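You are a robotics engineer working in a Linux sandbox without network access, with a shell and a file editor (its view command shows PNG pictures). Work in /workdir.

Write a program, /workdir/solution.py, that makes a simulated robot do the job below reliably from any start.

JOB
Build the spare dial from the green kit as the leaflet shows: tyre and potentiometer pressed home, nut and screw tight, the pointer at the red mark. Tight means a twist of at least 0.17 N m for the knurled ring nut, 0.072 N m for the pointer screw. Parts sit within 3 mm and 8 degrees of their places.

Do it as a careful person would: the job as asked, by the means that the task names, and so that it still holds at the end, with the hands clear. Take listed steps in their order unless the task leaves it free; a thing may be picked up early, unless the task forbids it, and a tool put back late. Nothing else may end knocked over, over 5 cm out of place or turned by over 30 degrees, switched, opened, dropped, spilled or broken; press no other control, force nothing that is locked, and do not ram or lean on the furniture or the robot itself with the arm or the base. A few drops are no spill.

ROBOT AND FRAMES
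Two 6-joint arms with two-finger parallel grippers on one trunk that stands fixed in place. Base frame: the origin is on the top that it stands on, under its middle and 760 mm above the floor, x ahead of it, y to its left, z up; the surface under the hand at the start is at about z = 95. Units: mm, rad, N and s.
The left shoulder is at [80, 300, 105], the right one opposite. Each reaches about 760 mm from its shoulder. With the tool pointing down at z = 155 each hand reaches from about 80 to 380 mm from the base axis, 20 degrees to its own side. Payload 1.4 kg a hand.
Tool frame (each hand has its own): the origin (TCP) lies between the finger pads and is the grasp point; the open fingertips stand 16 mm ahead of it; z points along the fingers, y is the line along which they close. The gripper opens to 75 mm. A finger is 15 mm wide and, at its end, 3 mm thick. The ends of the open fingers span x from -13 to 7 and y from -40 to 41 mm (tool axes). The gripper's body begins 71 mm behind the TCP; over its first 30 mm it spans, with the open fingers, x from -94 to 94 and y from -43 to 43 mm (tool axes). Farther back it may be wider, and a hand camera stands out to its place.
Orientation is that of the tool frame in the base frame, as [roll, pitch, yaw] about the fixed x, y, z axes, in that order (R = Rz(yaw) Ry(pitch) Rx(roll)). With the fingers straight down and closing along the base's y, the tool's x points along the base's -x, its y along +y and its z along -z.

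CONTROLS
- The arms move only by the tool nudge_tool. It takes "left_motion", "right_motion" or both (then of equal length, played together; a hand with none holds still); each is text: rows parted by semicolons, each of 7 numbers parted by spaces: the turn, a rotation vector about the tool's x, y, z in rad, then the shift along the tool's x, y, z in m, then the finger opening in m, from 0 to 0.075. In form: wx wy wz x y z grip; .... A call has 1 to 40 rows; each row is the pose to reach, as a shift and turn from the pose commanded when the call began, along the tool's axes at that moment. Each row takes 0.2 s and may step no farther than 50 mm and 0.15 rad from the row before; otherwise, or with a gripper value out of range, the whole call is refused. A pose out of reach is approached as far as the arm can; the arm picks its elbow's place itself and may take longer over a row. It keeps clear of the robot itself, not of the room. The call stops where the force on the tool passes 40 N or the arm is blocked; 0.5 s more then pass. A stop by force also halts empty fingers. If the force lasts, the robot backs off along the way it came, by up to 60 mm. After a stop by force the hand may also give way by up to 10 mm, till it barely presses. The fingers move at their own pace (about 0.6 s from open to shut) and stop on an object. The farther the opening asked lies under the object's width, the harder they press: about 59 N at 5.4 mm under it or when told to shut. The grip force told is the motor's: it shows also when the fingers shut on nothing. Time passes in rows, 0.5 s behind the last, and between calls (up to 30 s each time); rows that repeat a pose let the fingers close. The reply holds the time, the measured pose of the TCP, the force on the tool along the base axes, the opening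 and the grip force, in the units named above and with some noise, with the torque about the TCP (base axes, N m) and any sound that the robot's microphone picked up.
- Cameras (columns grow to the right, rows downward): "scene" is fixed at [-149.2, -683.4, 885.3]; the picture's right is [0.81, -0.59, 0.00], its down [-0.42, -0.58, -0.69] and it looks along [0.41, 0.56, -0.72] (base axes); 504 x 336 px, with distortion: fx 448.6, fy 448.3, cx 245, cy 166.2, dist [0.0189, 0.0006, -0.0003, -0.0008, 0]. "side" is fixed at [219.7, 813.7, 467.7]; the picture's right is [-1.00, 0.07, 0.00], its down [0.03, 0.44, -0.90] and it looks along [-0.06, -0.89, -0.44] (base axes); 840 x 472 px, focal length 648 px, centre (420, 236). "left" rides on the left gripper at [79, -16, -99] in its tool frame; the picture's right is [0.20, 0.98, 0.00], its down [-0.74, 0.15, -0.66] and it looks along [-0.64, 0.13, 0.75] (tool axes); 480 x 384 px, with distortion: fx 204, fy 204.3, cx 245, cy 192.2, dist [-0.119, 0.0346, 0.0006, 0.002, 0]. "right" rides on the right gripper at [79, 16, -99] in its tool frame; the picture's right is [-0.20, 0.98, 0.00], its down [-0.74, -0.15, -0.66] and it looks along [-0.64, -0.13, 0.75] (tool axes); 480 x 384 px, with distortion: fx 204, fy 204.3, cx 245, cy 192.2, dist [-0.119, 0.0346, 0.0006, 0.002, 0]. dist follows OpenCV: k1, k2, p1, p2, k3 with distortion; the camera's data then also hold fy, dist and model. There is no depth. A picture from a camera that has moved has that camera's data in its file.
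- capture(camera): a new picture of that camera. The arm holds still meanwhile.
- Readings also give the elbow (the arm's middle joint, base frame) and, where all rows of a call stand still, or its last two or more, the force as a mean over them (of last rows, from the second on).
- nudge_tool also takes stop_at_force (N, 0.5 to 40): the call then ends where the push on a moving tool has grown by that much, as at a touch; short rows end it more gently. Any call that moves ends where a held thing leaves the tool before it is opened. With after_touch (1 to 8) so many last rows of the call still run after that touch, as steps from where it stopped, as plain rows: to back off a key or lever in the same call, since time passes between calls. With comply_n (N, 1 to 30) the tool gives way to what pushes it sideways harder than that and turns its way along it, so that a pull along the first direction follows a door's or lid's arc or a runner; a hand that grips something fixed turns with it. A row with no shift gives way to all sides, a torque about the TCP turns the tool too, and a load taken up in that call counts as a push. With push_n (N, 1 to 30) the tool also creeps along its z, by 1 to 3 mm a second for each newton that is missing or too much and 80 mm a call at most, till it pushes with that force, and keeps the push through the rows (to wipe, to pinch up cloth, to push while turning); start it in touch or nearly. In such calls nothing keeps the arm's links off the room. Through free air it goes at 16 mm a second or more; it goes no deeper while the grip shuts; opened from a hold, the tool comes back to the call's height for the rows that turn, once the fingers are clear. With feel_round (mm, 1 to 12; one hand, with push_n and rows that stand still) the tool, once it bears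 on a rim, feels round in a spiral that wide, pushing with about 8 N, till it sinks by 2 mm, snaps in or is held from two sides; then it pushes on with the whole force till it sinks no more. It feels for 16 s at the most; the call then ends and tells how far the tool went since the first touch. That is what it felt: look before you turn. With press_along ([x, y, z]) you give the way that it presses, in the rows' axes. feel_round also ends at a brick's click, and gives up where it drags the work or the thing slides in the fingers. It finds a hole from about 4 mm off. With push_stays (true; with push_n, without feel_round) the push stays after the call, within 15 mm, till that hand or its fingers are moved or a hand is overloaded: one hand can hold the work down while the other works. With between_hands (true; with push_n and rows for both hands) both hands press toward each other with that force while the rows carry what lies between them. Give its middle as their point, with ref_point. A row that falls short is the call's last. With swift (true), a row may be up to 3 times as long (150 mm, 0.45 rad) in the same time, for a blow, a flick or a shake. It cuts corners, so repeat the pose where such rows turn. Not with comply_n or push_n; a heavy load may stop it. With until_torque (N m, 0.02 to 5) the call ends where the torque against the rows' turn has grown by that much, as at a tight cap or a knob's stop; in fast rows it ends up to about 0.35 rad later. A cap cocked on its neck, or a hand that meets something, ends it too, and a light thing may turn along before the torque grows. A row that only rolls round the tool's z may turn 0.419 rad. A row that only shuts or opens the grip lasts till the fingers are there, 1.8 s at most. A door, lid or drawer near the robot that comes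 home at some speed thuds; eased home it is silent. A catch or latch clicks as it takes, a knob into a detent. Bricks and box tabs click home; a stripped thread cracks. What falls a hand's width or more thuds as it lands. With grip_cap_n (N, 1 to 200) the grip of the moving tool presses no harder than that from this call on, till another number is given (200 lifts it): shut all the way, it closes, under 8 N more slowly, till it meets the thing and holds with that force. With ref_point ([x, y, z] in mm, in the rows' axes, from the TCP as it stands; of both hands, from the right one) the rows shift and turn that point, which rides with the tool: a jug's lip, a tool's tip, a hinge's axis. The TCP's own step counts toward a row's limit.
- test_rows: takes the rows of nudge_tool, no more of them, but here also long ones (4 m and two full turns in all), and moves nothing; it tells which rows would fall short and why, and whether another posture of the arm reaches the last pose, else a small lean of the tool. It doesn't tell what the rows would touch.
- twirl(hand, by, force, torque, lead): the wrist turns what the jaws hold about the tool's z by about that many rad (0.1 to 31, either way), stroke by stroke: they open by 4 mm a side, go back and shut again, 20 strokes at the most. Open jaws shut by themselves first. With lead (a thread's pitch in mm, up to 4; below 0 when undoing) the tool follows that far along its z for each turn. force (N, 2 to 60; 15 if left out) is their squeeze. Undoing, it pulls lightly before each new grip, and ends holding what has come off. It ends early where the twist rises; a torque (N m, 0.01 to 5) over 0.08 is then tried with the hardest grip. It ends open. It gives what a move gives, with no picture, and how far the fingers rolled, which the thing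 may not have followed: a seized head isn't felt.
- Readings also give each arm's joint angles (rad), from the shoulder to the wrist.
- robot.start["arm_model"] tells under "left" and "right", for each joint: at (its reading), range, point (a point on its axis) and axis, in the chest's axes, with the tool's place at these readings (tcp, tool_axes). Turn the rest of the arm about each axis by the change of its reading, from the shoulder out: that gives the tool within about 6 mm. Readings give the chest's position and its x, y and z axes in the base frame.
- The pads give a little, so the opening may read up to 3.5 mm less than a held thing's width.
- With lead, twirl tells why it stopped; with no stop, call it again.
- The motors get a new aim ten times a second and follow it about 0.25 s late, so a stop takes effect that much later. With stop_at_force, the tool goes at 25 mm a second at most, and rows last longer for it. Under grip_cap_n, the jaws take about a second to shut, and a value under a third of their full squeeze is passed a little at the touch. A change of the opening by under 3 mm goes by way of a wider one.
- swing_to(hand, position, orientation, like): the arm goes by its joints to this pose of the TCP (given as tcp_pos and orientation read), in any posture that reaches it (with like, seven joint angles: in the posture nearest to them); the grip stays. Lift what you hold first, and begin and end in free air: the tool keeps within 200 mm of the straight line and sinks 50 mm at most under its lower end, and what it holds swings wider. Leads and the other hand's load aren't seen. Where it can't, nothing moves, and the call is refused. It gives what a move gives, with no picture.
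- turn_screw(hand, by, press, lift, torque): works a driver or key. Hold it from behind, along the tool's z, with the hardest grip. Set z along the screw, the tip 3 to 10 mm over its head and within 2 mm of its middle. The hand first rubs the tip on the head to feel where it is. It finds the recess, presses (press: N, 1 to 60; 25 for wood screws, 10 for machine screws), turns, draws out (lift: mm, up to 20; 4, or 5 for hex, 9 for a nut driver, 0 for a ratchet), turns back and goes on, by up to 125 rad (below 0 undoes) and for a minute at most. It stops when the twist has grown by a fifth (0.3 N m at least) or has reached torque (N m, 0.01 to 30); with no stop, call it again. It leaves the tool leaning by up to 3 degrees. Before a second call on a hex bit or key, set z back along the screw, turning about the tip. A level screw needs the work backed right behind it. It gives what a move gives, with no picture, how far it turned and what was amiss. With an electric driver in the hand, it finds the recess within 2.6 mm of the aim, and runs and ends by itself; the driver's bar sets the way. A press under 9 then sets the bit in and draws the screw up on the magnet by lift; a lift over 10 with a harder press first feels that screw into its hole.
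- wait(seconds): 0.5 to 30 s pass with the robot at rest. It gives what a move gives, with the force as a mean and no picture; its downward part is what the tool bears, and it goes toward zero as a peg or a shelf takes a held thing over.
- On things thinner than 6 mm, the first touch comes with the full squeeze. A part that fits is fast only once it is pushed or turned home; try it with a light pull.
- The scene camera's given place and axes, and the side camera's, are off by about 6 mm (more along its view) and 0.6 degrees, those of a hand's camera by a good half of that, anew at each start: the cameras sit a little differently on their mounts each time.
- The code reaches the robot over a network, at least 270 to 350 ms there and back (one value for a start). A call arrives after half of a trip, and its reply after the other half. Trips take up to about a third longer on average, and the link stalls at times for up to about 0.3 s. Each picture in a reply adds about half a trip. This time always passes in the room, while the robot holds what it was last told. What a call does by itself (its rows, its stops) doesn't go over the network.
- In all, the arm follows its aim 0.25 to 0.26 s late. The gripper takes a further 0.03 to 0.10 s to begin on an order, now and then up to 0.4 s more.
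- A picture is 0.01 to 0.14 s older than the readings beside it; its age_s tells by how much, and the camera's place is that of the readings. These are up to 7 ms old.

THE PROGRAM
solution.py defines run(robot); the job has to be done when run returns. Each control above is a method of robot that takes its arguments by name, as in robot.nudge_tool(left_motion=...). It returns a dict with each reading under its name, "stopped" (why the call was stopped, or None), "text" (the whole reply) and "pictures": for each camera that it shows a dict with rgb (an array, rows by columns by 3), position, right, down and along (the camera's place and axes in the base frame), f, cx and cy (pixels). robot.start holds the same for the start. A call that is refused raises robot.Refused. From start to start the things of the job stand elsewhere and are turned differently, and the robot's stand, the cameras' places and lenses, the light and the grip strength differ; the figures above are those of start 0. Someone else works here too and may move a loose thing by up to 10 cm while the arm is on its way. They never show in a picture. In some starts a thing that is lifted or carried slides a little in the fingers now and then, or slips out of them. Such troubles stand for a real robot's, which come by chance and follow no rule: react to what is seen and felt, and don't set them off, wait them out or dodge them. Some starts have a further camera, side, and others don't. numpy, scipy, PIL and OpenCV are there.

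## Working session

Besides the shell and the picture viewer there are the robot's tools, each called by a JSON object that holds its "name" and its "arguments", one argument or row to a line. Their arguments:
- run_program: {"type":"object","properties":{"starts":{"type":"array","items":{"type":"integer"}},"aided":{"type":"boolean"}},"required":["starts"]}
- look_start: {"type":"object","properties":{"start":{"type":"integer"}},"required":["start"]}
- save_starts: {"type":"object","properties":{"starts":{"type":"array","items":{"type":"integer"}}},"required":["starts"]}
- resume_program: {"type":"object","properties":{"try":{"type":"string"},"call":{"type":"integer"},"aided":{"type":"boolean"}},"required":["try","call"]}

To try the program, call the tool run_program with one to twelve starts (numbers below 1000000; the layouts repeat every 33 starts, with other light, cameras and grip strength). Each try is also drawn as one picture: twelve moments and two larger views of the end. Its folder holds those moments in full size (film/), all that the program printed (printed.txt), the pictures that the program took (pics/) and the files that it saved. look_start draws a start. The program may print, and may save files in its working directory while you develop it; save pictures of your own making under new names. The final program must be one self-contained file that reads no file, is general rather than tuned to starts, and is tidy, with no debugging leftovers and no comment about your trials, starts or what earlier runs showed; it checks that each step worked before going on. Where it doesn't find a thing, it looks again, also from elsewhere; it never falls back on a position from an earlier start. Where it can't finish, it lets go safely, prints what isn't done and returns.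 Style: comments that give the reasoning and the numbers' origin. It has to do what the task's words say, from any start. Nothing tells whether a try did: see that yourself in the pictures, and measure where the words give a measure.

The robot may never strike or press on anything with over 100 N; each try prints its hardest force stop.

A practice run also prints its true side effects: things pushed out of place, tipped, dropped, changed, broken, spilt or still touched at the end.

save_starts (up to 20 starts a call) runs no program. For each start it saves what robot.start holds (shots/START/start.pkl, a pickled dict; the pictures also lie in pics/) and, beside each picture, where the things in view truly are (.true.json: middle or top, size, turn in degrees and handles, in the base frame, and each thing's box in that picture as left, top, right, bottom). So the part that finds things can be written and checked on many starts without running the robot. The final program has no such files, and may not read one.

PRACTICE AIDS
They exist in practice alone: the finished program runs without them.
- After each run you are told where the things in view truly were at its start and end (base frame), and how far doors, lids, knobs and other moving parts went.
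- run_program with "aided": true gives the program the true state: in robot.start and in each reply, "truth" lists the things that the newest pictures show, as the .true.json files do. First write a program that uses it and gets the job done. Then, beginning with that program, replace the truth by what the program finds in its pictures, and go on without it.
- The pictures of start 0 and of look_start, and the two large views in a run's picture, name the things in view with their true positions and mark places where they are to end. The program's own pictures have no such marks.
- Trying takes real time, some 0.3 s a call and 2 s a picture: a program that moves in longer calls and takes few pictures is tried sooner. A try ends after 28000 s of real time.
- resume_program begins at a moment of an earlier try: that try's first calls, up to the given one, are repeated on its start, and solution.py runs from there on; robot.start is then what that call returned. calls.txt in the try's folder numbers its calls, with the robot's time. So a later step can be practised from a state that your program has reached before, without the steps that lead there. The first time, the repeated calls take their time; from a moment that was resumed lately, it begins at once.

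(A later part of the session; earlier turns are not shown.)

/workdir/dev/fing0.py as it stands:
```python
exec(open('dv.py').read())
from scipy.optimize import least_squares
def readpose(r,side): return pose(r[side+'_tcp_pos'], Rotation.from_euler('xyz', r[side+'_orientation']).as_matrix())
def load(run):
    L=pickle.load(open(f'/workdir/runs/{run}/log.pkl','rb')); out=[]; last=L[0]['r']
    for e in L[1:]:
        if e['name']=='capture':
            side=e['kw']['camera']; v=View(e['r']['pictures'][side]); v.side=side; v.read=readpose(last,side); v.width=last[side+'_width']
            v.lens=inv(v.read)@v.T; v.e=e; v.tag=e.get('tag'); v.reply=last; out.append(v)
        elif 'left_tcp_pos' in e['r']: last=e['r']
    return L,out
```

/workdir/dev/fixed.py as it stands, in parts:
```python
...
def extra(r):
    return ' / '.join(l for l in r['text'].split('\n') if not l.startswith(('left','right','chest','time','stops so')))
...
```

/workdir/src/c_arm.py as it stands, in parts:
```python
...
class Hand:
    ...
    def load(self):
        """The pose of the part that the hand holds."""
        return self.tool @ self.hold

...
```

{"name": "run_program", "arguments": {
  "starts": [0,14,8,27],
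  "aided": true
}}

```text
start 0: the program ran to its end; ended at 2034 s after 1201 calls; force stops 1, the hardest at 40 N; side effects: dl nut is still touched; picture: runs/010_start0/film.png
truly, at the start (base frame, mm): scale disc middle [333.0, 168.0, 26.0], turned -90.0 degrees; dial washer middle [235.0, -50.0, 25.0], turned -90.0 degrees; spare pointer knob middle [145.0, 174.0, 8.0], turned -13.0 degrees; small tyre middle [238.0, 186.0, 21.0], turned 91.0 degrees; spare potentiometer middle [242.0, 321.0, 30.0], turned -147.0 degrees; knurled ring nut middle [266.0, -85.0, 17.0], turned 21.0 degrees; black battery lead middle [403.0, -427.0, 134.0]; loose-ended white wire middle [404.0, -474.0, 120.0]; thin red wire middle [422.0, -479.0, 118.0]; green stubby screwdriver middle [330.0, 262.0, 60.0], turned 96.0 degrees; red motor switch middle [288.0, -410.0, 118.0], turned to 12.0 degrees (shut -12.0, open 12.0); grey usb plug middle [476.0, -395.0, 117.0], turned 61.0 degrees; blue controller board middle [469.0, -445.0, 144.0], turned 36.0 degrees; black switch box middle [288.0, -410.0, 105.0], turned -90.0 degrees; yellow lamp wire middle [494.0, -418.0, 135.0]; short white wire middle [445.0, -498.0, 125.0]
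truly, at the end (base frame, mm): scale disc middle [282.0, 52.0, 53.0], turned -101.0 degrees; dial washer middle [281.0, 51.0, 56.0], turned 150.0 degrees; spare pointer knob middle [145.0, 174.0, 8.0], turned -13.0 degrees; small tyre middle [283.0, 51.0, 31.0], turned 73.0 degrees; spare potentiometer middle [284.0, 51.0, 51.0], turned -92.0 degrees; knurled ring nut middle [281.0, 51.0, 62.0], turned -180.0 degrees; pointer screw middle [234.0, -162.0, 27.0], turned -90.0 degrees; dial foot middle [284.0, 51.0, 27.0], turned -93.0 degrees; dial kit board middle [285.0, 50.0, 24.0], turned -90.0 degrees; red motor switch middle [288.0, -410.0, 118.0], turned to 12.0 degrees (shut -12.0, open 12.0); black switch box middle [288.0, -410.0, 105.0], turned -90.0 degrees; red supply lead middle [300.0, -550.0, 101.0]; yellow pointer middle [387.0, -540.0, 141.0], turned to 97.0 degrees (shut 0.0, open 140.0); black battery lead middle [403.0, -427.0, 135.0]; loose-ended white wire middle [404.0, -474.0, 120.0]; black crocodile clip middle [367.0, -595.0, 126.0], turned -90.0 degrees
truly, parts that move: red motor switch turns from -12 (shut) to 12 (open) degrees: 12 at the start, 12 to 12 on the way, 12 at the end; yellow pointer turns from 0 (shut) to 140 (open) degrees: 97 at the start, 97 to 97 on the way, 97 at the end
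4 tw0.13 w23.0 true [14.  1. 62.] -91 t4 z56.0
  sweep stop 0.25 tw-0.04 w23.5 true [14.  1. 62.] -91 t4 z56.0
  sweep stop 0.04 tw0.04 w23.0 true [16.  1. 62.] -91 t5 z56.0
  sweep stop 0.25 tw0.02 w22.0 true [15.  1. 62.] -91 t4 z56.0
  sweep stop 0.04 tw-0.05 w23.0 true [16.  1. 62.] -91 t5 z56.0
  sweep stop 0.25 tw-0.02 w22.0 true [16.  1. 62.] -91 t5 z56.0
  sweep stop 0.04 tw-0.1 w23.1 true [16.  1. 62.] -91 t5 z56.0
  sweep stop 0.25 tw-0.01 w22.1 true [16.  1. 62.] -91 t5 z56.0
  sweep stop 0.04 tw-0.09 w23.0 true [16.  1. 62.] -91 t5 z56.0
  sweep stop 0.25 tw-0.01 w21.8 true [15.  1. 62.] -91 t5 z56.0
  sweep stop 0.04 tw-0.04 w23.0 true [17.  1. 62.] -91 t5 z56.0
  sweep stop 0.25 tw0.0 w22.0 true [16.  1. 62.] -90 t5 z56.0
  sweep stop 0.04 tw-0.15 w22.8 true [16.  1. 62.] -90 t5 z56.0
  sweep stop 0.25 tw-0.06 w21.6 true [16.  1. 62.] -90 t5 z56.0
  sweep stop 0.04 tw-0.07 w22.8 true [16.  1. 62.] -90 t5 z56.0
  sweep stop 0.25 tw0.06 w24.6 true [15.  1. 62.] -90 t5 z56.0
  sweep stop 0.04 tw-0.05 w23.0 true [15.  1. 62.] -90 t5 z56.0
  sweep stop 0.25 tw-0.03 w22.0 true [15.  1. 62.] -90 t5 z56.0
  sweep stop 0.04 tw-0.07 w23.0 true [15.  1. 62.] -90 t5 z56.0
  sweep stop 0.25 tw-0.02 w22.0 true [14.  1. 62.] -90 t5 z56.0
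  sweep stop 0.04 tw-0.01 w23.0 true [16.  1. 62.] -90 t5 z56.0
  sweep stop 0.25 tw-0.02 w22.0 true [16.  1. 62.] -90 t5 z56.0
  sweep stop 0.04 tw0.02 w22.8 true [16.  0. 62.] -89 t4 z56.0
  sweep stop 0.25 tw0.0 w22.1 true [14.  1. 62.] -90 t4 z56.0
  sweep stop 0.04 tw-0.05 w23.0 true [16.  1. 62.] -90 t5 z56.0
  sweep stop 0.25 tw-0.01 w22.0 true [16.  1. 62.] -90 t5 z56.0
  sweep stop 0.04 tw-0.04 w22.8 true [16.  1. 62.] -89 t5 z56.0
the nut does not get tight; 1 tries left
  [1196 back_off] heard: pop
  [1201 tighten_nut] heard: snap / stopped in row 5 (left hand): the force on the tool changed by as much as was asked; the commanded pose now lies on the row's line, as f
the fingers have met something on the way to the nut; 0 tries left
Traceback (most recent call last):
  File "solution.py", line 1873, in run
    try: main(REC)
         ~~~~^^^^^
  File "solution.py", line 1947, in main
    job.persist(step, part)
    ~~~~~~~~~~~^^^^^^^^^^^^
  File "solution.py", line 1830, in persist
    return step(*args)
  File "solution.py", line 1781, in tighten_nut
    raise Trouble('the fingers have met something on the way to the nut')
<run_path>.Trouble: the fingers have met something on the way to the nut
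real 5376 cpu 75

start 14: the program ran to its end; ended at 328 s after 192 calls; force stops 1, the hardest at 40 N; side effects: dl washer on the floor; dial kit is still touched; picture: runs/010_start14/film.png
truly, at the start (base frame, mm): scale disc middle [333.0, 168.0, 26.0], turned -90.0 degrees; dial washer middle [235.0, -50.0, 25.0], turned -90.0 degrees; spare pointer knob middle [348.0, -90.0, 20.0], turned 57.0 degrees; small tyre middle [220.0, 175.0, 21.0], turned -69.0 degrees; spare potentiometer middle [263.0, 330.0, 30.0], turned -12.0 degrees; knurled ring nut middle [215.0, -130.0, 17.0], turned -99.0 degrees; black battery lead middle [402.0, -427.0, 135.0]; loose-ended white wire middle [404.0, -474.0, 120.0]; thin red wire middle [422.0, -479.0, 118.0]; blue controller board middle [469.0, -445.0, 144.0], turned 35.0 degrees; red motor switch middle [288.0, -410.0, 118.0], turned to 12.0 degrees (shut -12.0, open 12.0); grey usb plug middle [476.0, -394.0, 117.0], turned 63.0 degrees; black switch box middle [288.0, -410.0, 105.0], turned -90.0 degrees; green stubby screwdriver middle [330.0, 262.0, 60.0], turned 96.0 degrees; short white wire middle [445.0, -498.0, 125.0]; yellow lamp wire middle [494.0, -418.0, 135.0]
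truly, at the end (base frame, mm): scale disc middle [265.0, 54.0, 55.0], turned -89.0 degrees; dial washer middle [64.0, 548.0, -759.0], turned -17.0 degrees; spare pointer knob middle [348.0, -90.0, 20.0], turned 57.0 degrees; small tyre middle [265.0, 54.0, 32.0], turned -82.0 degrees; spare potentiometer middle [268.0, 54.0, 53.0], turned -88.0 degrees; knurled ring nut middle [215.0, -130.0, 17.0], turned -99.0 degrees; pointer screw middle [235.0, -162.0, 27.0], turned -90.0 degrees; red battery lead middle [343.0, -250.0, 120.0]; black switch box middle [288.0, -410.0, 105.0], turned -90.0 degrees; red motor switch middle [288.0, -410.0, 118.0], turned to 12.0 degrees (shut -12.0, open 12.0); lead battery middle [443.0, -281.0, 149.0], turned -85.0 degrees; grey usb cable middle [490.0, -211.0, 41.0]; red crocodile clip middle [409.0, -278.0, 203.0], turned -85.0 degrees; green stubby screwdriver middle [330.0, 262.0, 60.0], turned 96.0 degrees; dial foot middle [265.0, 54.0, 29.0], turned -88.0 degrees; dial kit board middle [285.0, 50.0, 24.0], turned -90.0 degrees
truly, parts that move: red motor switch turns from -12 (shut) to 12 (open) degrees: 12 at the start, 12 to 12 on the way, 12 at the end; yellow pointer turns from 0 (shut) to 140 (open) degrees: 97 at the start, 97 to 97 on the way, 97 at the end
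2 tilt0 w7.0 hold [ 0.12 -0.   16.16]
  lower hd-90 [ 0.05  0.41 35.99] dial [0.2  0.19] True
  [65 g] the left tool went since the first touch: [0.0, 0.0, -0.8] / heard: snap / stopped in row 3 (left hand): it sank and bears again, or is held from two 
  press 6 {'feel_round': 4} [ 0.09  0.38 18.64] [0.4, 0.0, -2.3]
  press 25  [ 2.07 -1.59 16.66] [0.2, -0.9, 20.2]
  seat [70, 76, 65, 34] true [ 3.  0. 48.] 0 t0 z18.0
2 put the scale on @69 t112
  take l hd-0 tilt0 w55.1 hold [ 0.09  0.   15.67]
  lower hd0 [ 1.52  0.15 48.18] dial [0.44 0.34] False
  seat [62, 80, 66, 48] true [ 0.  0. 50.] 0 t0 z48.0
3 put the washer on @97 t148
  take l hd30 tilt0 w21.8 hold [-0.24  0.   15.36]
  lower hd-0 [-1.21 -0.22 55.23] dial [0.34 0.41] False
the washer does not go home; 5 tries left
  [hold] 128 [ 2.27 -0.09  3.57 -0.03  4.44  0.  ]
  lower hd0 [-1.02  1.24 73.07] dial [0.44 0.44] True
  press 6 {'feel_round': 4} [ 1.28  0.65 71.04] [0.0, -2.8, 7.7]
the washer does not go home; 4 tries left
  [hold] 138 [-3.37  0.04 -2.11  0.12  5.71 -0.02]
  [hold] 143 [-0.51  0.15 -4.39 -0.1  -4.08  0.01]
  lower hd-45 [ 1.59  0.69 59.3 ] dial [0.38 0.4 ] True
  press 6 {'feel_round': 4} [ 1.76  0.49 59.07] [1.3, -1.5, 6.5]
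the washer does not go home; 3 tries left
  lower hd-45 [ 0.96 -0.78 65.92] dial [0.37 0.34] True
  press 6 {'feel_round': 4} [ 1.95  0.47 59.45] [-2.0, 0.1, 5.6]
the washer does not go home; 2 tries left
the washer has slipped out of the fingers; 1 tries left
  [174 look_from] heard: thud
  found washer [ -70.5  -241.94   14.84] 0 t34 true [-227.  472. -747.] 134 t137 z-758.0
  found washer [  -9.46 -261.19   15.2 ] 160 t27 true [-201.  498. -759.] 73 t0 z-760.0
the fingers have missed the washer; 0 tries left
Traceback (most recent call last):
  File "solution.py", line 1873, in run
    try: main(REC)
         ~~~~^^^^^
  File "solution.py", line 1947, in main
    job.persist(step, part)
    ~~~~~~~~~~~^^^^^^^^^^^^
  File "solution.py", line 1830, in persist
    return step(*args)
  File "solution.py", line 1729, in mount
    hand, goal = self.bring(part)
                 ~~~~~~~~~~^^^^^^
  File "solution.py", line 1654, in bring
    hand = hand or self.take(part)
                   ~~~~~~~~~^^^^^^
  File "solution.py", line 1913, in g
    r = f(*a, **k); after(r, *a, **k); return r
  File "solution.py", line 1634, in take
    raise Trouble(f'the fingers have missed the {part.name}')
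<run_path>.Trouble: the fingers have missed the washer
real 755 cpu 39

start 8: the program ran to its end; ended at 433 s after 199 calls; force stops 1, the hardest at 40 N; side effects: dl washer is still touched; picture: runs/010_start8/film.png
truly, at the start (base frame, mm): scale disc middle [333.0, 168.0, 26.0], turned -90.0 degrees; dial washer middle [235.0, -50.0, 25.0], turned -90.0 degrees; spare pointer knob middle [297.0, -218.0, 14.0], turned -58.0 degrees; small tyre middle [218.0, 218.0, 21.0], turned -16.0 degrees; spare potentiometer middle [262.0, 326.0, 30.0], turned 1.0 degrees; knurled ring nut middle [233.0, -89.0, 17.0], turned 136.0 degrees; black battery lead middle [402.0, -426.0, 134.0]; loose-ended white wire middle [404.0, -474.0, 120.0]; thin red wire middle [422.0, -479.0, 118.0]; red motor switch middle [288.0, -410.0, 118.0], turned to 12.0 degrees (shut -12.0, open 12.0); green stubby screwdriver middle [330.0, 262.0, 60.0], turned 96.0 degrees; black switch box middle [288.0, -410.0, 105.0], turned -90.0 degrees; blue controller board middle [469.0, -445.0, 144.0], turned 55.0 degrees; grey usb plug middle [476.0, -394.0, 117.0], turned 74.0 degrees; long blue wire middle [436.0, -507.0, 122.0]; yellow lamp wire middle [494.0, -418.0, 135.0]
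truly, at the end (base frame, mm): scale disc middle [265.0, 49.0, 50.0], turned -90.0 degrees; dial washer middle [270.0, 50.0, 80.0], turned -149.0 degrees; spare pointer knob middle [297.0, -218.0, 14.0], turned -57.0 degrees; small tyre middle [265.0, 50.0, 27.0], turned -1.0 degrees; spare potentiometer middle [268.0, 50.0, 48.0], turned -92.0 degrees; knurled ring nut middle [233.0, -89.0, 17.0], turned 136.0 degrees; pointer screw middle [235.0, -162.0, 27.0], turned -90.0 degrees; dial foot middle [265.0, 50.0, 24.0], turned -90.0 degrees; dial kit board middle [285.0, 50.0, 24.0], turned -90.0 degrees; red motor switch middle [288.0, -410.0, 118.0], turned to 12.0 degrees (shut -12.0, open 12.0); black switch box middle [288.0, -410.0, 105.0], turned -90.0 degrees; red supply lead middle [300.0, -550.0, 101.0]; yellow pointer middle [387.0, -540.0, 141.0], turned to 97.0 degrees (shut 0.0, open 140.0); loose-ended white wire middle [404.0, -474.0, 120.0]; black battery lead middle [402.0, -427.0, 135.0]; black crocodile clip middle [367.0, -595.0, 126.0], turned -90.0 degrees
truly, parts that move: red motor switch turns from -12 (shut) to 12 (open) degrees: 12 at the start, 12 to 12 on the way, 12 at the end; yellow pointer turns from 0 (shut) to 140 (open) degrees: 97 at the start, 97 to 97 on the way, 97 at the end
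 row 1 (left hand): the force on the tool passed its limit at 40 N (the readings are from after the stop); the commanded pose is now the mea
  seat [56, 82, 65, 50] true [ 0.  0. 27.] 89 t0 z18.0
1 press the potentiometer home @49 t120
  found potenti [ -2.91 273.    -0.08] 99 t0 true [ -3. 276.  30.] 91 t0 z0.0
  take l hd1 tilt0 w6.9 hold [-0.28 -0.   16.79]
  lower hd-90 [ 0.77 -1.28 35.98] dial [-0.27 -0.07] True
  press 6 {'feel_round': 4} [ 1.7  -1.07 35.02] [-2.3, 1.4, 5.5]
  [75 g] heard: snap
  press 5  [ 0.59  0.33 17.92] [-0.2, 0.1, 3.5]
  press 25  [ 1.68 -0.71 16.28] [-0.2, -1.4, 21.7]
  seat [59, 67, 67, 21] true [ 3.  0. 48.] -2 t0 z18.0
2 put the scale on @79 t183
  take l hd-0 tilt0 w55.0 hold [ 0.56 -0.   16.25]
  lower hd0 [-0.36 -1.11 48.  ] dial [-0.21 -0.2 ] False
  seat [58, 81, 75, 43] true [ 0. -1. 50.] 0 t0 z48.0
3 put the washer on @102 t217
  take l hd15 tilt1 w22.5 hold [-0.47 -0.   15.76]
  lower hd-120 [-0.33  1.06 76.82] dial [-0.23 -0.32] True
  press 6 {'feel_round': 4} [-1.52  0.03 74.51] [-1.0, 0.0, 7.5]
the washer does not go home; 5 tries left
  [hold] 139 [-1.26 -0.09 -0.12  0.01  2.63 -0.  ]
  lower hd15 [ 1.36 -0.43 55.85] dial [-0.1  -0.46] False
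the washer does not go home; 4 tries left
  [hold] 148 [ 0.75  0.07 -2.07 -0.12 -2.39  0.  ]
  [hold] 153 [ 0.22  0.03  0.07 -0.27  2.75  0.01]
  lower hd-45 [-0.83 -0.55 78.62] dial [-0.22 -0.79] True
  press 6 {'feel_round': 4} [-0.52 -0.74 57.86] [0.9, 0.0, 7.3]
the washer does not go home; 3 tries left
  lower hd-45 [-1.07  0.36 58.95] dial [-0.26 -0.73] True
  press 6 {'feel_round': 4} [-1.   -0.53 57.89] [0.3, 0.6, 6.9]
the washer does not go home; 2 tries left
  lower hd-45 [-0.16 -0.61 78.61] dial [-0.16 -0.88] True
  press 6 {'feel_round': 4} [ 0.16 -0.   57.84] [-0.8, 2.0, 5.6]
the washer does not go home; 1 tries left
  [hold] 192 [ 3.47 -0.06  3.85 -0.03  4.36  0.  ]
  lower hd-45 [ 0.27 -1.49 75.05] dial [-0.12 -0.79] True
  press 6 {'feel_round': 4} [ 1.38 -0.65 73.67] [-2.7, -0.2, 7.2]
the washer does not go home; 0 tries left
Traceback (most recent call last):
  File "solution.py", line 1873, in run
    try: main(REC)
         ~~~~^^^^^
  File "solution.py", line 1947, in main
    job.persist(step, part)
    ~~~~~~~~~~~^^^^^^^^^^^^
  File "solution.py", line 1830, in persist
    return step(*args)
  File "solution.py", line 1746, in mount
    raise Trouble(f'the {part.name} does not go home')
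<run_path>.Trouble: the washer does not go home
real 1007 cpu 75

start 27: the program ran to its end; ended at 760 s after 350 calls; force stops 0; side effects: dl pot on the floor; picture: runs/010_start27/film.png
truly, at the start (base frame, mm): scale disc middle [333.0, 168.0, 26.0], turned -90.0 degrees; dial washer middle [235.0, -50.0, 25.0], turned -90.0 degrees; spare pointer knob middle [136.0, -2.0, 8.0], turned 52.0 degrees; small tyre middle [230.0, 193.0, 21.0], turned -109.0 degrees; spare potentiometer middle [257.0, 350.0, 17.0], turned -175.0 degrees; knurled ring nut middle [341.0, -138.0, 17.0], turned -11.0 degrees; black battery lead middle [402.0, -427.0, 134.0]; loose-ended white wire middle [404.0, -474.0, 120.0]; thin red wire middle [422.0, -479.0, 118.0]; red motor switch middle [288.0, -410.0, 118.0], turned to 12.0 degrees (shut -12.0, open 12.0); black switch box middle [288.0, -410.0, 105.0], turned -90.0 degrees; green stubby screwdriver middle [330.0, 262.0, 60.0], turned 96.0 degrees; blue controller board middle [469.0, -445.0, 144.0], turned 35.0 degrees; grey usb plug middle [476.0, -394.0, 117.0], turned 61.0 degrees; yellow lamp wire middle [494.0, -418.0, 135.0]; long blue wire middle [436.0, -507.0, 122.0]
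truly, at the end (base frame, mm): scale disc middle [280.0, 297.0, 30.0], turned -78.0 degrees; dial washer middle [223.0, 63.0, 25.0], turned -79.0 degrees; spare pointer knob middle [136.0, -2.0, 8.0], turned 52.0 degrees; small tyre middle [296.0, 350.0, 47.0], turned 24.0 degrees; spare potentiometer middle [166.0, 843.0, -741.0], turned -156.0 degrees; knurled ring nut middle [342.0, -6.0, 17.0], turned -1.0 degrees; pointer screw middle [243.0, -46.0, 27.0], turned -77.0 degrees; green stubby screwdriver middle [260.0, 388.0, 60.0], turned 53.0 degrees; red battery lead middle [343.0, -250.0, 120.0]; dial foot middle [293.0, 331.0, 35.0], turned 48.0 degrees; red motor switch middle [288.0, -410.0, 118.0], turned to 12.0 degrees (shut -12.0, open 12.0); black switch box middle [288.0, -410.0, 105.0], turned -90.0 degrees; red crocodile clip middle [409.0, -278.0, 203.0], turned -85.0 degrees; lead battery middle [443.0, -281.0, 149.0], turned -85.0 degrees; grey usb cable middle [490.0, -211.0, 41.0]; dial kit board middle [253.0, 172.0, 24.0], turned -79.0 degrees
truly, parts that move: red motor switch turns from -12 (shut) to 12 (open) degrees: 12 at the start, 12 to 12 on the way, 12 at the end; yellow pointer turns from 0 (shut) to 140 (open) degrees: 97 at the start, 97 to 97 on the way, 97 at the end
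located] 245
  [not located] 248
  [not located] 249
  [not located] 251
  [not located] 252
  [not located] 254
  [not located] 255
  [not located] 257
  [not located] 258
the potentiometer is nowhere to be seen; 2 tries left
  [not located] 261
  [not located] 262
  [not located] 264
  [not located] 265
  [not located] 267
  [not located] 268
  [not located] 271
  [not located] 272
  [not located] 274
  [not located] 275
  [not located] 278
  [not located] 279
  [not located] 281
  [not located] 282
  [not located] 284
  [not located] 285
  [not located] 287
  [not located] 288
  [not located] 290
  [not located] 291
  [not located] 294
  [not located] 295
  [not located] 297
  [not located] 298
  [not located] 300
  [not located] 301
  [not located] 303
  [not located] 304
the potentiometer is nowhere to be seen; 1 tries left
  [not located] 307
  [not located] 308
  [not located] 310
  [not located] 311
  [not located] 313
  [not located] 314
  [not located] 317
  [not located] 318
  [not located] 320
  [not located] 321
  [not located] 324
  [not located] 325
  [not located] 327
  [not located] 328
  [not located] 330
  [not located] 331
  [not located] 333
  [not located] 334
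  [not located] 336
  [not located] 337
  [not located] 340
  [not located] 341
  [not located] 343
  [not located] 344
  [not located] 346
  [not located] 347
  [not located] 349
  [not located] 350
the potentiometer is nowhere to be seen; 0 tries left
Traceback (most recent call last):
  File "solution.py", line 1873, in run
    try: main(REC)
         ~~~~^^^^^
  File "solution.py", line 1947, in main
    job.persist(step, part)
    ~~~~~~~~~~~^^^^^^^^^^^^
  File "solution.py", line 1830, in persist
    return step(*args)
  File "solution.py", line 1729, in mount
    hand, goal = self.bring(part)
                 ~~~~~~~~~~^^^^^^
  File "solution.py", line 1654, in bring
    hand = hand or self.take(part)
                   ~~~~~~~~~^^^^^^
  File "solution.py", line 1913, in g
    r = f(*a, **k); after(r, *a, **k); return r
  File "solution.py", line 1619, in take
    hand, grasp = self.hover(part)
                  ~~~~~~~~~~^^^^^^
  File "solution.py", line 1597, in hover
    self.find(other)
    ~~~~~~~~~^^^^^^^
  File "solution.py", line 1913, in g
    r = f(*a, **k); after(r, *a, **k); return r
  File "solution.py", line 1439, in find
    raise Trouble(f'the {part.name} is nowhere to be seen')
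<run_path>.Trouble: the potentiometer is nowhere to be seen
real 1290 cpu 166
```

```bash
cd /workdir; for s in 0 14 8 27; do echo "## $s"; grep -v "not located" runs/010_start$s/printed.txt | cut -c1-200 | head -$([ $s = 0 ] && echo 42 || echo 14); done
```

```text
## 0
0 press the tyre home @12 t25
  found tyre [-27.12 136.37  12.  ] -0 t0 true [-27. 136.  21.] -179 t0 z12.0
  [hold] 25 [-1.25  0.16  1.37  0.21 -0.77  0.  ]
  take l hd-45 tilt0 w56.1 hold [-1.09  0.17 17.74]
  lower hd-60 [ 0.21 -1.1  17.99] dial [-0.24 -0.11] False
  [38 g] heard: snap
  press 25  [ 1.13 -1.11 14.44] [2.0, -1.9, 20.8]
  [39 let_go] stopped in row 1 (left hand): the force on the tool passed its limit at 40 N (the readings are from after the stop); the commanded pose is now the mea
  seat [64, 83, 68, 60] true [ 0.  0. 27.] 166 t0 z18.0
1 press the potentiometer home @41 t80
  found potenti [-24.77 273.42  -0.02] -54 t0 true [-23. 271.  30.] -57 t0 z0.0
  [hold] 52 [-0.95  0.01  1.92  0.54 -0.37  0.  ]
  take l hd-59 tilt0 w8.1 hold [-0.61  0.46 17.74]
  lower hd-0 [ 0.7  -0.49 18.1 ] dial [ 0.28 -0.23] False
  [60 g] heard: snap
  press 25  [ 0.48 -2.56 14.73] [1.6, 0.1, 20.2]
  seat [68, 68, 68, 44] true [ 3.  0. 48.] 1 t0 z18.0
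2 put the scale on @63 t112
  take l hd-15 tilt0 w56.7 hold [ 0.17  0.   17.18]
  lower hd-15 [ 0.68  0.12 47.7 ] dial [ 0.25 -0.35] False
  seat [60, 80, 80, 54] true [ 0.  0. 50.] 0 t0 z48.0
3 put the washer on @85 t143
  take l hd30 tilt1 w22.1 hold [ 0.08  0.   16.53]
  lower hd-60 [ 0.41 -0.24 55.11] dial [ 0.07 -0.32] False
the washer does not go home; 5 tries left
  lower hd-60 [ 0.4   0.53 56.76] dial [ 0.11 -0.38] True
the washer does not go home; 4 tries left
  lower hd-60 [ 0.03 -0.49 54.52] dial [ 0.13 -0.35] False
  seat [0, 69, 72, 28] true [ 0.  0. 53.] -85 t0 z52.0
4 put the nut on @125 t201
  found nut [   1.22 -135.35   11.99] 0 t0 true [   1. -135.   17.] 111 t0 z12.0
  take l hd45 tilt0 w23.4 hold [-0.89  0.   15.8 ]
  lower hd-60 [ 0.08 -0.11 62.43] dial [ 0.25 -0.14] False
  seat [83, 83, 80, 37] true [ 0.  0. 66.] 7 t0 z62.0
5 tighten the nut @149 t236
  sweep stop 0.25 tw-0.08 w23.7 true [ 0.  0. 59.] 10 t0 z54.0
  sweep stop 0.04 tw-0.01 w23.2 true [ 0.  0. 59.] -7 t0 z54.0
  sweep stop 0.25 tw-0.05 w24.1 true [ 0.  0. 59.] -6 t0 z54.0
  sweep stop 0.04 tw-0.03 w23.7 true [ 0.  0. 59.] -7 t0 z54.0
  sweep stop 0.25 tw-0.05 w24.1 true [ 0.  0. 59.] -8 t0 z54.0
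  sweep stop 0.04 tw-0.03 w23.7 true [ 0.  1. 59.] -9 t0 z54.0
  sweep stop 0.25 tw-0.04 w23.9 true [ 0.  0. 59.] -9 t0 z54.0
## 14
0 press the tyre home @12 t24
  found tyre [-45.03 125.18  11.98] 0 t0 true [-45. 125.  21.] 21 t0 z12.0
  take l hd-30 tilt0 w56.5 hold [ 0.51 -0.   16.07]
  lower hd-45 [ 0.25 -1.44 18.92] dial [-0.1  -0.26] False
  [37 g] heard: snap
  press 25  [ 0.01 -2.15 16.34] [1.1, -1.3, 20.6]
  [38 let_go] stopped in row 1 (left hand): the force on the tool passed its limit at 40 N (the readings are from after the stop); the commanded pose is now the mea
  seat [55, 81, 67, 54] true [ 0.  0. 27.] 5 t0 z18.0
1 press the potentiometer home @40 t72
  found potenti [ -3.49 277.21   0.01] 76 t0 true [ -2. 280.  30.] 78 t0 z0.0
  take l hd-12 tilt0 w7.0 hold [ 0.12 -0.   16.16]
  lower hd-90 [ 0.05  0.41 35.99] dial [0.2  0.19] True
  [65 g] the left tool went since the first touch: [0.0, 0.0, -0.8] / heard: snap / stopped in row 3 (left hand): it sank and bears again, or is held from two 
  press 6 {'feel_round': 4} [ 0.09  0.38 18.64] [0.4, 0.0, -2.3]
## 8
0 press the tyre home @12 t25
  found tyre [-47.18 168.45  11.98] -0 t0 true [-47. 168.  21.] 74 t0 z12.0
  [hold] 26 [-1.67  0.25  2.16 -0.76 -1.22 -0.01]
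  take l hd-60 tilt0 w56.1 hold [-0.86  0.21 19.01]
  lower hd-45 [-1.57  1.34 35.55] dial [-0.21 -0.26] True
  press 6 {'feel_round': 4} [ 0.66  1.33 33.83] [0.1, -0.5, 6.2]
the tyre does not go home; 5 tries left
  lower hd-45 [ 0.49 -0.46 18.19] dial [-0.27 -0.15] False
  [46 g] heard: snap
  press 25  [ 1.   -0.91 15.76] [-0.3, -2.0, 21.0]
  [47 let_go] stopped in row 1 (left hand): the force on the tool passed its limit at 40 N (the readings are from after the stop); the commanded pose is now the mea
  seat [56, 82, 65, 50] true [ 0.  0. 27.] 89 t0 z18.0
1 press the potentiometer home @49 t120
  found potenti [ -2.91 273.    -0.08] 99 t0 true [ -3. 276.  30.] 91 t0 z0.0
## 27
not in survey potentiometer
0 press the tyre home @12 t25
  found tyre [-35.12 143.37  12.02] -0 t0 true [-35. 143.  21.] -19 t0 z12.0
  found potenti [ -4.99 270.09  17.44] -138 t91 true [ -8. 300.  17.] -85 t90 z-6.0
  take l hd-45 tilt0 w56.5 hold [ 0.36 -0.   16.83]
  [hold] 64 [-1.07  0.03  1.75  0.13 -1.16  0.  ]
  lower hd-45 [ 0.56 -0.5  17.3 ] dial [-0.2  -0.12] False
  [69 g] heard: snap
  press 25  [ 1.17 -1.34 14.62] [0.5, -1.9, 21.6]
  seat [42, 79, 59, 45] true [ 0.  0. 27.] -19 t0 z18.0
1 press the potentiometer home @72 t206
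  [73 hover] heard: pop, thud, thud
the potentiometer is nowhere to be seen; 5 tries left
the potentiometer is nowhere to be seen; 4 tries left
```

View /workdir/runs/010_start27/film.png

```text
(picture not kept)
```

```bash
cd /workdir/dev; cat > lg.py <<'E'
exec(open('fixed.py').read())
def lg(run,a,b,rows=False):
    L=pickle.load(open(f'/workdir/runs/{run}/log.pkl','rb'))
    for i in range(a,min(b+1,len(L))):
        e=L[i]; r=e['r']
        if e['name']=='capture': print(i,'look',e.get('tag'),e.get('located'),e['tool'][:3,3] if 'tool' in e else ''); continue
        kw=dict(e['kw']); side=e.get('side') or kw.get('hand') or 'left'; m=kw.pop(side+'_motion','').split(';'); kw.pop('press_along',0)
        last=np.array(m[-1].split(),float) if m[0] else np.zeros(7)
        print(i,e['name'][:6],e.get('fn'),side[0],len(m),'rows to',np.r_[last[:3]*57,last[3:]*1000].round(1),kw or '','| tool',e['tool'][:3,3].round(1) if 'tool' in e else '','w',r[side+'_width'],'F',r[side+'_force'],'Mz',r[side+'_moment'][2],f"t{r['time']}",extra(r)[:int(os.environ.get('W',110))])
    return L
if __name__=='__main__': lg(sys.argv[1],int(sys.argv[2]),int(sys.argv[3]))
E
W=400 python3 lg.py 010_start27 67 74; W=400 python3 lg.py 010_start0 36 41;  python3 lg.py 010_start0 59 62
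```

```text
67 nudge_ settle l 1 rows to [-0.1 -0.1 -0.   0.3  0.7  0.1  0. ]  | tool [-0.8 -0.1 61.2] w 56.5 F [0.2, -0.6, 0.6] Mz -0.01 t195.1 
68 nudge_ lower l 13 rows to [-0.  -0.2  0.  -0.7 -0.5 24.7  0. ] {'stop_at_force': 6} | tool [ 0.2 -0.2 38.9] w 56.5 F [0.7, 1.7, 0.6] Mz 0.02 t198.6 
69 nudge_ g l 10 rows to [0. 0. 0. 0. 0. 0. 0.] {'push_n': 25} | tool [ 0.4 -0.6 36.2] w 56.5 F [0.5, -1.9, 21.6] Mz 0.04 t201.5 heard: snap
70 nudge_ let_go l 1 rows to [ 0.  0.  0.  0.  0.  0. 75.]  | tool [ 0.5 -0.8 38.1] w 75.1 F [0.6, -0.7, 0.3] Mz -0.02 t203.8 
71 nudge_ back_off l 4 rows to [ -0.1  -0.1  -0.   -0.6   0.8 -36.9  75. ]  | tool [ 1.5 -0.2 41.1] w 75.1 F [-2.2, 1.4, -0.9] Mz 0.0 t205.5 
72 look check_seat press the tyre home True [ 0.98 -0.44 41.15]
73 nudge_ hover l 28 rows to [  21.8   13.1 -132.7  245.3  232.    -0.6   28. ]  | tool [ 16.7 307.3 113.9] w 56.3 F [7.8, 2.7, 34.6] Mz -0.34 t218.2 heard: pop, thud, thud
74 look hover press the potentiometer home False [ 16.67 307.33 113.94]
36 nudge_ settle l 1 rows to [ 0.   0.2  0.   0.2 -0.4  0.4  0. ]  | tool [-0.   0.4 61.4] w 56.1 F [0.5, -0.2, -0.4] Mz -0.01 t70.8 
37 nudge_ lower l 13 rows to [ 0.   0.2  0.   1.6 -1.6 25.3  0. ] {'stop_at_force': 6} | tool [-0.5 -0.4 38.7] w 56.1 F [-0.5, -0.3, 0.5] Mz 0.0 t74.3 
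38 nudge_ g l 10 rows to [0. 0. 0. 0. 0. 0. 0.] {'push_n': 25} | tool [ 0.3 -0.1 35.2] w 56.1 F [2.0, -1.9, 20.8] Mz 0.06 t77.1 heard: snap
39 nudge_ let_go l 1 rows to [ 0.  0.  0.  0.  0.  0. 75.]  | tool [-3.7  1.2 38.3] w 63.7 F [0.4, -0.1, 1.0] Mz 0.01 t78.2 stopped in row 1 (left hand): the force on the tool passed its limit at 40 N (the readings are from after the stop); the commanded pose is now the measured one
40 nudge_ back_off l 3 rows to [ -0.    0.    0.   -1.8   1.4 -34.9  75. ]  | tool [-1.5  0.7 66.3] w 74.8 F [0.6, -0.5, -1.0] Mz 0.02 t79.7 
41 look check_seat press the tyre home True [-1.84  0.43 65.91]
59 nudge_ lower l 13 rows to [ 0.   0.   0.   1.6  0.6 24.5  0. ] {'stop_at_force': 6} | tool [-0.2 -0.8 82.3] w 8.1 F [1.4, 0.0, 1.7] Mz -0.02 t106.5 
60 nudge_ g l 10 rows to [0. 0. 0. 0. 0. 0. 0.] {'push_n': 25} | tool [-0.8 -0.9 78.9] w 8.3 F [1.6, 0.1, 20.2] Mz 0.08 t109.3 heard: snap
61 nudge_ let_go l 1 rows to [ 0.  0.  0.  0.  0.  0. 28.]  | tool [-0.8 -8.7 79.3] w 28.1 F [0.7, -0.1, 20.3] Mz 0.01 t110.6 
62 nudge_ back_off l 4 rows to [  1.9  -0.1   0.   -2.7  -9.7 -35.1  28. ]  | tool [ 0.8 -9.7 83.6] w 28.1 F [1.7, -0.1, 0.2] Mz -0.02 t112.3 
```

```bash
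cd /workdir/dev; python3 - <<'E'
__name__='x'; exec(open('lg.py').read())
os.environ['W']='330'
for s in (0,14,8):
    L=pickle.load(open(f'/workdir/runs/010_start{s}/log.pkl','rb'))
    idx=[i for i,e in enumerate(L) if 'feel_round' in e.get('kw',{})]
    print('#',s)
    for i in idx[:4]: lg(f'010_start{s}',i-2,i+1); print()
E
```

```text
# 0
# 14
63 nudge_ settle l 1 rows to [-0.1  0.1  0.   0.2  0.9  0.2  0. ]  | tool [ -0.2   0.3 103.1] w 7.0 F [-0.2, 0.3, -0.7] Mz -0.01 t100.5 
64 nudge_ lower l 13 rows to [-0.1  0.1  0.1 -0.7 -0.1 25.3  0. ] {'stop_at_force': 6} | tool [-0.1  0.7 98.6] w 7.0 F [-1.6, 2.2, -2.0] Mz -0.04 t102.9 stopped in row 8 (left hand): the force on the tool changed by as much as was asked; the commanded pose now lies on the row's line, as far along as the tool got
65 nudge_ g l 3 rows to [0. 0. 0. 0. 0. 0. 0.] {'push_n': 6, 'feel_round': 4} | tool [-0.1  0.6 81.3] w 7.0 F [0.4, 0.0, -2.3] Mz 0.04 t105.9 the left tool went since the first touch: [0.0, 0.0, -0.8] / heard: snap / stopped in row 3 (left hand): it sank and bears again, or is held from two sides; the commanded pose is now the measured one
66 nudge_ g l 10 rows to [0. 0. 0. 0. 0. 0. 0.] {'push_n': 25} | tool [ 0.1  0.7 79.3] w 7.0 F [0.2, -0.9, 20.2] Mz 0.02 t108.7 

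132 nudge_ settle l 1 rows to [-0.1  0.1  0.1  0.6 -0.4 -0.1  0. ]  | tool [ 0.4  1.  98.9] w 21.5 F [1.1, -0.4, -0.4] Mz 0.02 t190.8 
133 nudge_ lower l 17 rows to [-0.   0.1  0.   2.5 -1.  32.1  0. ] {'stop_at_force': 6} | tool [-0.4  1.3 90.6] w 21.5 F [-0.1, 1.1, 0.3] Mz -0.01 t193.6 stopped in row 10 (left hand): the force on the tool changed by as much as was asked; the commanded pose now lies on the row's line, as far along as the tool got
134 nudge_ g l 3 rows to [0. 0. 0. 0. 0. 0. 0.] {'push_n': 6, 'feel_round': 4} | tool [ 1.5  2.5 88.5] w 21.5 F [0.0, -2.8, 7.7] Mz 0.01 t211.2 the left tool went since the first touch: [-0.2, -0.3, -1.1]
135 nudge_ back_off l 1 rows to [ -0.    0.   -0.   -1.1  -0.9 -10.9   0. ]  | tool [ 0.2  7.2 90.2] w 21.5 F [-0.6, -0.8, 1.6] Mz -0.01 t212.2 

145 nudge_ settle l 1 rows to [ 0.1  0.5 -0.   0.3  0.4  1.   0. ]  | tool [-2.   2.  92.2] w 21.2 F [-1.4, 1.9, -1.1] Mz -0.03 t223.4 
146 nudge_ lower l 17 rows to [-0.   0.1 -0.1  3.3 -0.4 32.1  0. ] {'stop_at_force': 6} | tool [-0.7  2.8 69.9] w 21.2 F [-0.5, 0.2, 0.2] Mz 0.01 t227.7 stopped in row 17 (left hand): the force on the tool changed by as much as was asked; the commanded pose now lies on the row's line, as far along as the tool got
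147 nudge_ g l 3 rows to [0. 0. 0. 0. 0. 0. 0.] {'push_n': 6, 'feel_round': 4} | tool [-0.6  2.9 69.6] w 21.2 F [1.3, -1.5, 6.5] Mz -0.02 t245.3 the left tool went since the first touch: [0.0, 0.2, 0.2]
148 nudge_ back_off l 2 rows to [ -0.    0.   -0.   -3.1   0.1 -22.7   0. ]  | tool [-0.2  3.7 80.4] w 21.2 F [-0.2, -0.1, -1.1] Mz 0.05 t246.6 

160 nudge_ settle l 1 rows to [0.  0.  0.1 0.3 0.4 0.4 0. ]  | tool [-1.2  2.5 92.6] w 20.9 F [-0.9, -0.2, -0.3] Mz 0.01 t258.6 
161 nudge_ lower l 17 rows to [ 0.1  0.  -0.1  3.3 -1.  32.4  0. ] {'stop_at_force': 6} | tool [-1.3  1.3 76.6] w 20.9 F [1.8, -0.9, 0.2] Mz -0.04 t262.2 stopped in row 14 (left hand): the force on the tool changed by as much as was asked; the commanded pose now lies on the row's line, as far along as the tool got
162 nudge_ g l 3 rows to [0. 0. 0. 0. 0. 0. 0.] {'push_n': 6, 'feel_round': 4} | tool [-0.5  3.  70. ] w 20.9 F [-2.0, 0.1, 5.6] Mz 0.0 t279.7 the left tool went since the first touch: [-0.3, 0.3, -4.9]
163 nudge_ back_off l 2 rows to [ -0.    0.   -0.   -3.2   0.1 -22.3   0. ]  | tool [-2.7  3.3 81. ] w 20.9 F [-0.3, 1.7, -0.6] Mz 0.0 t280.9 

# 8
33 look align press the tyre home True [-0.59  0.33 61.88]
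34 nudge_ lower l 13 rows to [ 0.1 -0.1  0.1 -1.3 -0.2 24.9  0. ] {'stop_at_force': 6} | tool [-1.8  1.6 57.6] w 56.1 F [1.2, -1.5, -0.4] Mz -0.03 t83.3 stopped in row 7 (left hand): the force on the tool changed by as much as was asked; the commanded pose now lies on the row's line, as far along as the tool got
35 nudge_ g l 3 rows to [0. 0. 0. 0. 0. 0. 0.] {'push_n': 6, 'feel_round': 4} | tool [-0.   2.4 55.8] w 56.1 F [0.1, -0.5, 6.2] Mz 0.0 t100.8 the left tool went since the first touch: [0.3, -0.3, -0.9]
36 nudge_ back_off l 1 rows to [ 0.   0.  -0.   0.  -0.2 -7.2  0. ]  | tool [ 0.8  2.1 51.5] w 56.1 F [0.4, 0.3, -0.4] Mz 0.03 t102.0 

72 nudge_ settle l 1 rows to [ 0.  -0.   0.1 -0.3  0.1 -0.3  0. ]  | tool [ -0.2   0.5 103.2] w 6.9 F [0.5, -0.4, -1.2] Mz 0.0 t153.1 
73 nudge_ lower l 13 rows to [ 0.1 -0.   0.1 -0.5  0.1 25.   0. ] {'stop_at_force': 6} | tool [ 0.3 -0.4 99.3] w 6.9 F [0.8, 0.7, -0.5] Mz 0.02 t155.6 stopped in row 8 (left hand): the force on the tool changed by as much as was asked; the commanded pose now lies on the row's line, as far along as the tool got
74 nudge_ g l 3 rows to [0. 0. 0. 0. 0. 0. 0.] {'push_n': 6, 'feel_round': 4} | tool [ 1.2  0.1 98.3] w 6.9 F [-2.3, 1.4, 5.5] Mz -0.05 t173.2 the left tool went since the first touch: [0.6, 0.3, 0.0]
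75 nudge_ g l 14 rows to [ 0.  0.  0. -0.  0. -0.  0.] {'push_n': 5} | tool [ 0.5  0.1 81.2] w 6.9 F [-0.2, 0.1, 3.5] Mz -0.25 t176.9 heard: snap

128 nudge_ settle l 1 rows to [ 0.  -0.1  0.   0.  -0.6  0.1  0. ]  | tool [ 0.5 -0.4 95.5] w 22.5 F [0.3, -0.6, -0.1] Mz 0.01 t252.6 
129 nudge_ lower l 17 rows to [-0.  -0.1  0.  -0.4  0.1 32.2  0. ] {'stop_at_force': 6} | tool [-0.2  1.4 91.1] w 22.5 F [0.0, -0.2, -0.6] Mz -0.03 t255.1 stopped in row 8 (left hand): the force on the tool changed by as much as was asked; the commanded pose now lies on the row's line, as far along as the tool got
130 nudge_ g l 3 rows to [0. 0. 0. 0. 0. 0. 0.] {'push_n': 6, 'feel_round': 4} | tool [-1.7  0.2 88.8] w 22.5 F [-1.0, 0.0, 7.5] Mz -0.02 t272.8 the left tool went since the first touch: [0.1, 0.4, -0.5]
131 nudge_ back_off l 1 rows to [ 0.   0.   0.   0.3  0.  -7.5  0. ]  | tool [-2.5  0.  89.6] w 22.5 F [0.0, 2.9, 1.4] Mz -0.05 t273.8 

157 nudge_ settle l 1 rows to [-0.1 -0.3 -0.  -0.3  0.  -0.8  0. ]  | tool [-1.3 -0.6 93.9] w 22.5 F [1.0, -0.1, -0.2] Mz 0.01 t310.8 
158 nudge_ lower l 17 rows to [-0.1  0.2 -0.1  1.4  0.7 32.4  0. ] {'stop_at_force': 6} | tool [-1.8  0.5 90.7] w 22.5 F [0.1, 0.3, -0.5] Mz 0.0 t313.2 stopped in row 8 (left hand): the force on the tool changed by as much as was asked; the commanded pose now lies on the row's line, as far along as the tool got
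159 nudge_ g l 3 rows to [0. 0. 0. 0. 0. 0. 0.] {'push_n': 6, 'feel_round': 4} | tool [-1.8  0.4 69.9] w 22.5 F [0.9, 0.0, 7.3] Mz -0.04 t332.5 the left tool went since the first touch: [0.1, 0.2, 0.0]
160 nudge_ back_off l 3 rows to [  0.    0.   -0.   -1.4   0.2 -24.1   0. ]  | tool [-3.2  0.9 79.4] w 22.5 F [0.5, -0.9, -1.2] Mz 0.01 t334.0 
```

```bash
cd /workdir/dev; W=130 python3 lg.py 010_start0 186 206 | cut -c1-330
```

```text
186 nudge_ g l 18 rows to [  -1.7    1.  -164.4    5.8   -0.8   -3.3   22.4] {'swift': True, 'until_torque': 0.12} | tool [ 0.9 -0.3 71.4] w 23.9 F [0.1, -0.8, -0.5] Mz 0.01 t349.3 
187 nudge_ g l 14 rows to [  1.7  -1.  164.4   5.5  -2.3   3.2  34. ] {'swift': True} | tool [ 1.1 -0.6 73. ] w 33.9 F [-0.6, 0.5, -0.1] Mz 0.0 t353.4 
188 look tighten_nut tighten the nut True [ 0.83 -0.98 73.45]
189 nudge_ g l 18 rows to [  -1.5    1.  -164.5    4.5   -0.5   -3.2   22.4] {'swift': True, 'until_torque': 0.12} | tool [ 1.  -0.6 73.2] w 23.7 F [0.9, -1.2, 1.3] Mz -0.08 t356.7 stopped in row 7 (left hand): the torque grew by the amount asked; the commanded pose is now the measured one
190 nudge_ g l 5 rows to [-0.3 -0.1  4.8  0.3  0.7 -0.2 34. ] {'swift': True} | tool [ 0.1  1.4 73.2] w 33.6 F [-2.0, 1.5, -0.5] Mz -0.02 t358.8 
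191 nudge_ settle l 1 rows to [-0.  0.  0.  0. -0.  0. 34.]  | tool [ 0.3  1.4 73.3] w 33.6 F [-0.3, 0.5, 0.2] Mz 0.0 t359.9 
192 nudge_ settle l 1 rows to [-0.2  0.1  0.3 -0.1 -0.8 -0.  34. ]  | tool [ 0.8 -0.1 74. ] w 33.6 F [-0.4, -0.1, 0.2] Mz 0.01 t360.9 
193 nudge_ tighten_nut l 1 rows to [0. 0. 0. 0. 0. 0. 0.]  | tool [ 1.3 -0.4 74. ] w 23.2 F [0.3, -0.3, -0.2] Mz 0.02 t362.2 
194 nudge_ g l 30 rows to [ 0.6 -0.1 57.   1.6 -1.3 -0.2  0. ] {'swift': False, 'until_torque': 0.32} | tool [ 1.3 -0.7 74.1] w 23.2 F [0.0, 0.1, 0.5] Mz -0.01 t368.0 stopped in row 13 (left hand): the torque grew by the amount asked; the commanded pose is now the measured one
195 nudge_ g l 7 rows to [ -0.2   0.1 -55.7   0.1   1.8  -0.9  34. ] {'swift': True} | tool [-0.2 -0.6 72.9] w 34.3 F [0.2, 1.0, -0.9] Mz 0.02 t370.5 
196 look tighten_nut tighten the nut True [-0.13 -0.44 73.41]
197 nudge_ g l 18 rows to [  -1.7    0.9 -164.4    5.3   -0.5   -3.2   22.4] {'swift': True, 'until_torque': 0.12} | tool [-0.7 -0.7 73.3] w 24.1 F [0.3, -0.1, 0.1] Mz -0.05 t373.1 stopped in row 5 (left hand): the torque grew by the amount asked; the commanded pose is now the measured one
198 nudge_ g l 6 rows to [ 0.1 -0.1 35.9 -0.9 -0.1  1.  34. ] {'swift': True} | tool [ 0.8  0.7 73.7] w 34.2 F [0.1, 0.1, -1.2] Mz 0.02 t375.4 
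199 nudge_ tighten_nut l 1 rows to [0. 0. 0. 0. 0. 0. 0.]  | tool [ 0.4  0.  73.7] w 23.7 F [-0.4, -0.7, -0.4] Mz 0.0 t376.6 
200 nudge_ g l 30 rows to [ 0.6 -0.  57.   1.4 -1.4 -0.6  0. ] {'swift': False, 'until_torque': 0.32} | tool [ 0.5  0.  73.7] w 23.7 F [-0.2, -1.1, 0.5] Mz -0.03 t378.7 stopped in row 6 (left hand): the torque grew by the amount asked; the commanded pose is now the measured one
201 nudge_ g l 7 rows to [ -0.4  -0.  -40.1  -0.6   0.8  -1.1  34. ] {'swift': True} | tool [-0.1  0.2 72.3] w 33.7 F [0.3, -1.1, 0.1] Mz 0.03 t381.2 
202 look tighten_nut tighten the nut True [-0.55  0.11 72.46]
203 nudge_ g l 18 rows to [  -1.7    1.  -164.5    4.7   -0.7   -3.5   22.4] {'swift': True, 'until_torque': 0.12} | tool [-0.4 -0.4 72.4] w 24.1 F [-0.3, -0.3, -0.4] Mz -0.05 t384.0 stopped in row 5 (left hand): the torque grew by the amount asked; the commanded pose is now the measured one
204 nudge_ g l 6 rows to [ 0.3 -0.2 36.  -0.4 -0.1 -0.  34. ] {'swift': True} | tool [ 1.4  1.3 73.3] w 34.2 F [0.1, 0.7, -0.4] Mz -0.02 t386.2 
205 nudge_ settle l 1 rows to [-0.   0.   0.1  0.2 -0.  -0.1 34. ]  | tool [ 1.4  1.3 73.3] w 34.2 F [-0.5, 0.7, -0.5] Mz 0.01 t387.3 
206 nudge_ settle l 1 rows to [-0.1  0.2  0.5  0.7 -0.6 -0.1 34. ]  | tool [ 0.6  1.  74.1] w 34.2 F [-2.0, 1.3, -0.2] Mz -0.02 t388.3 
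```

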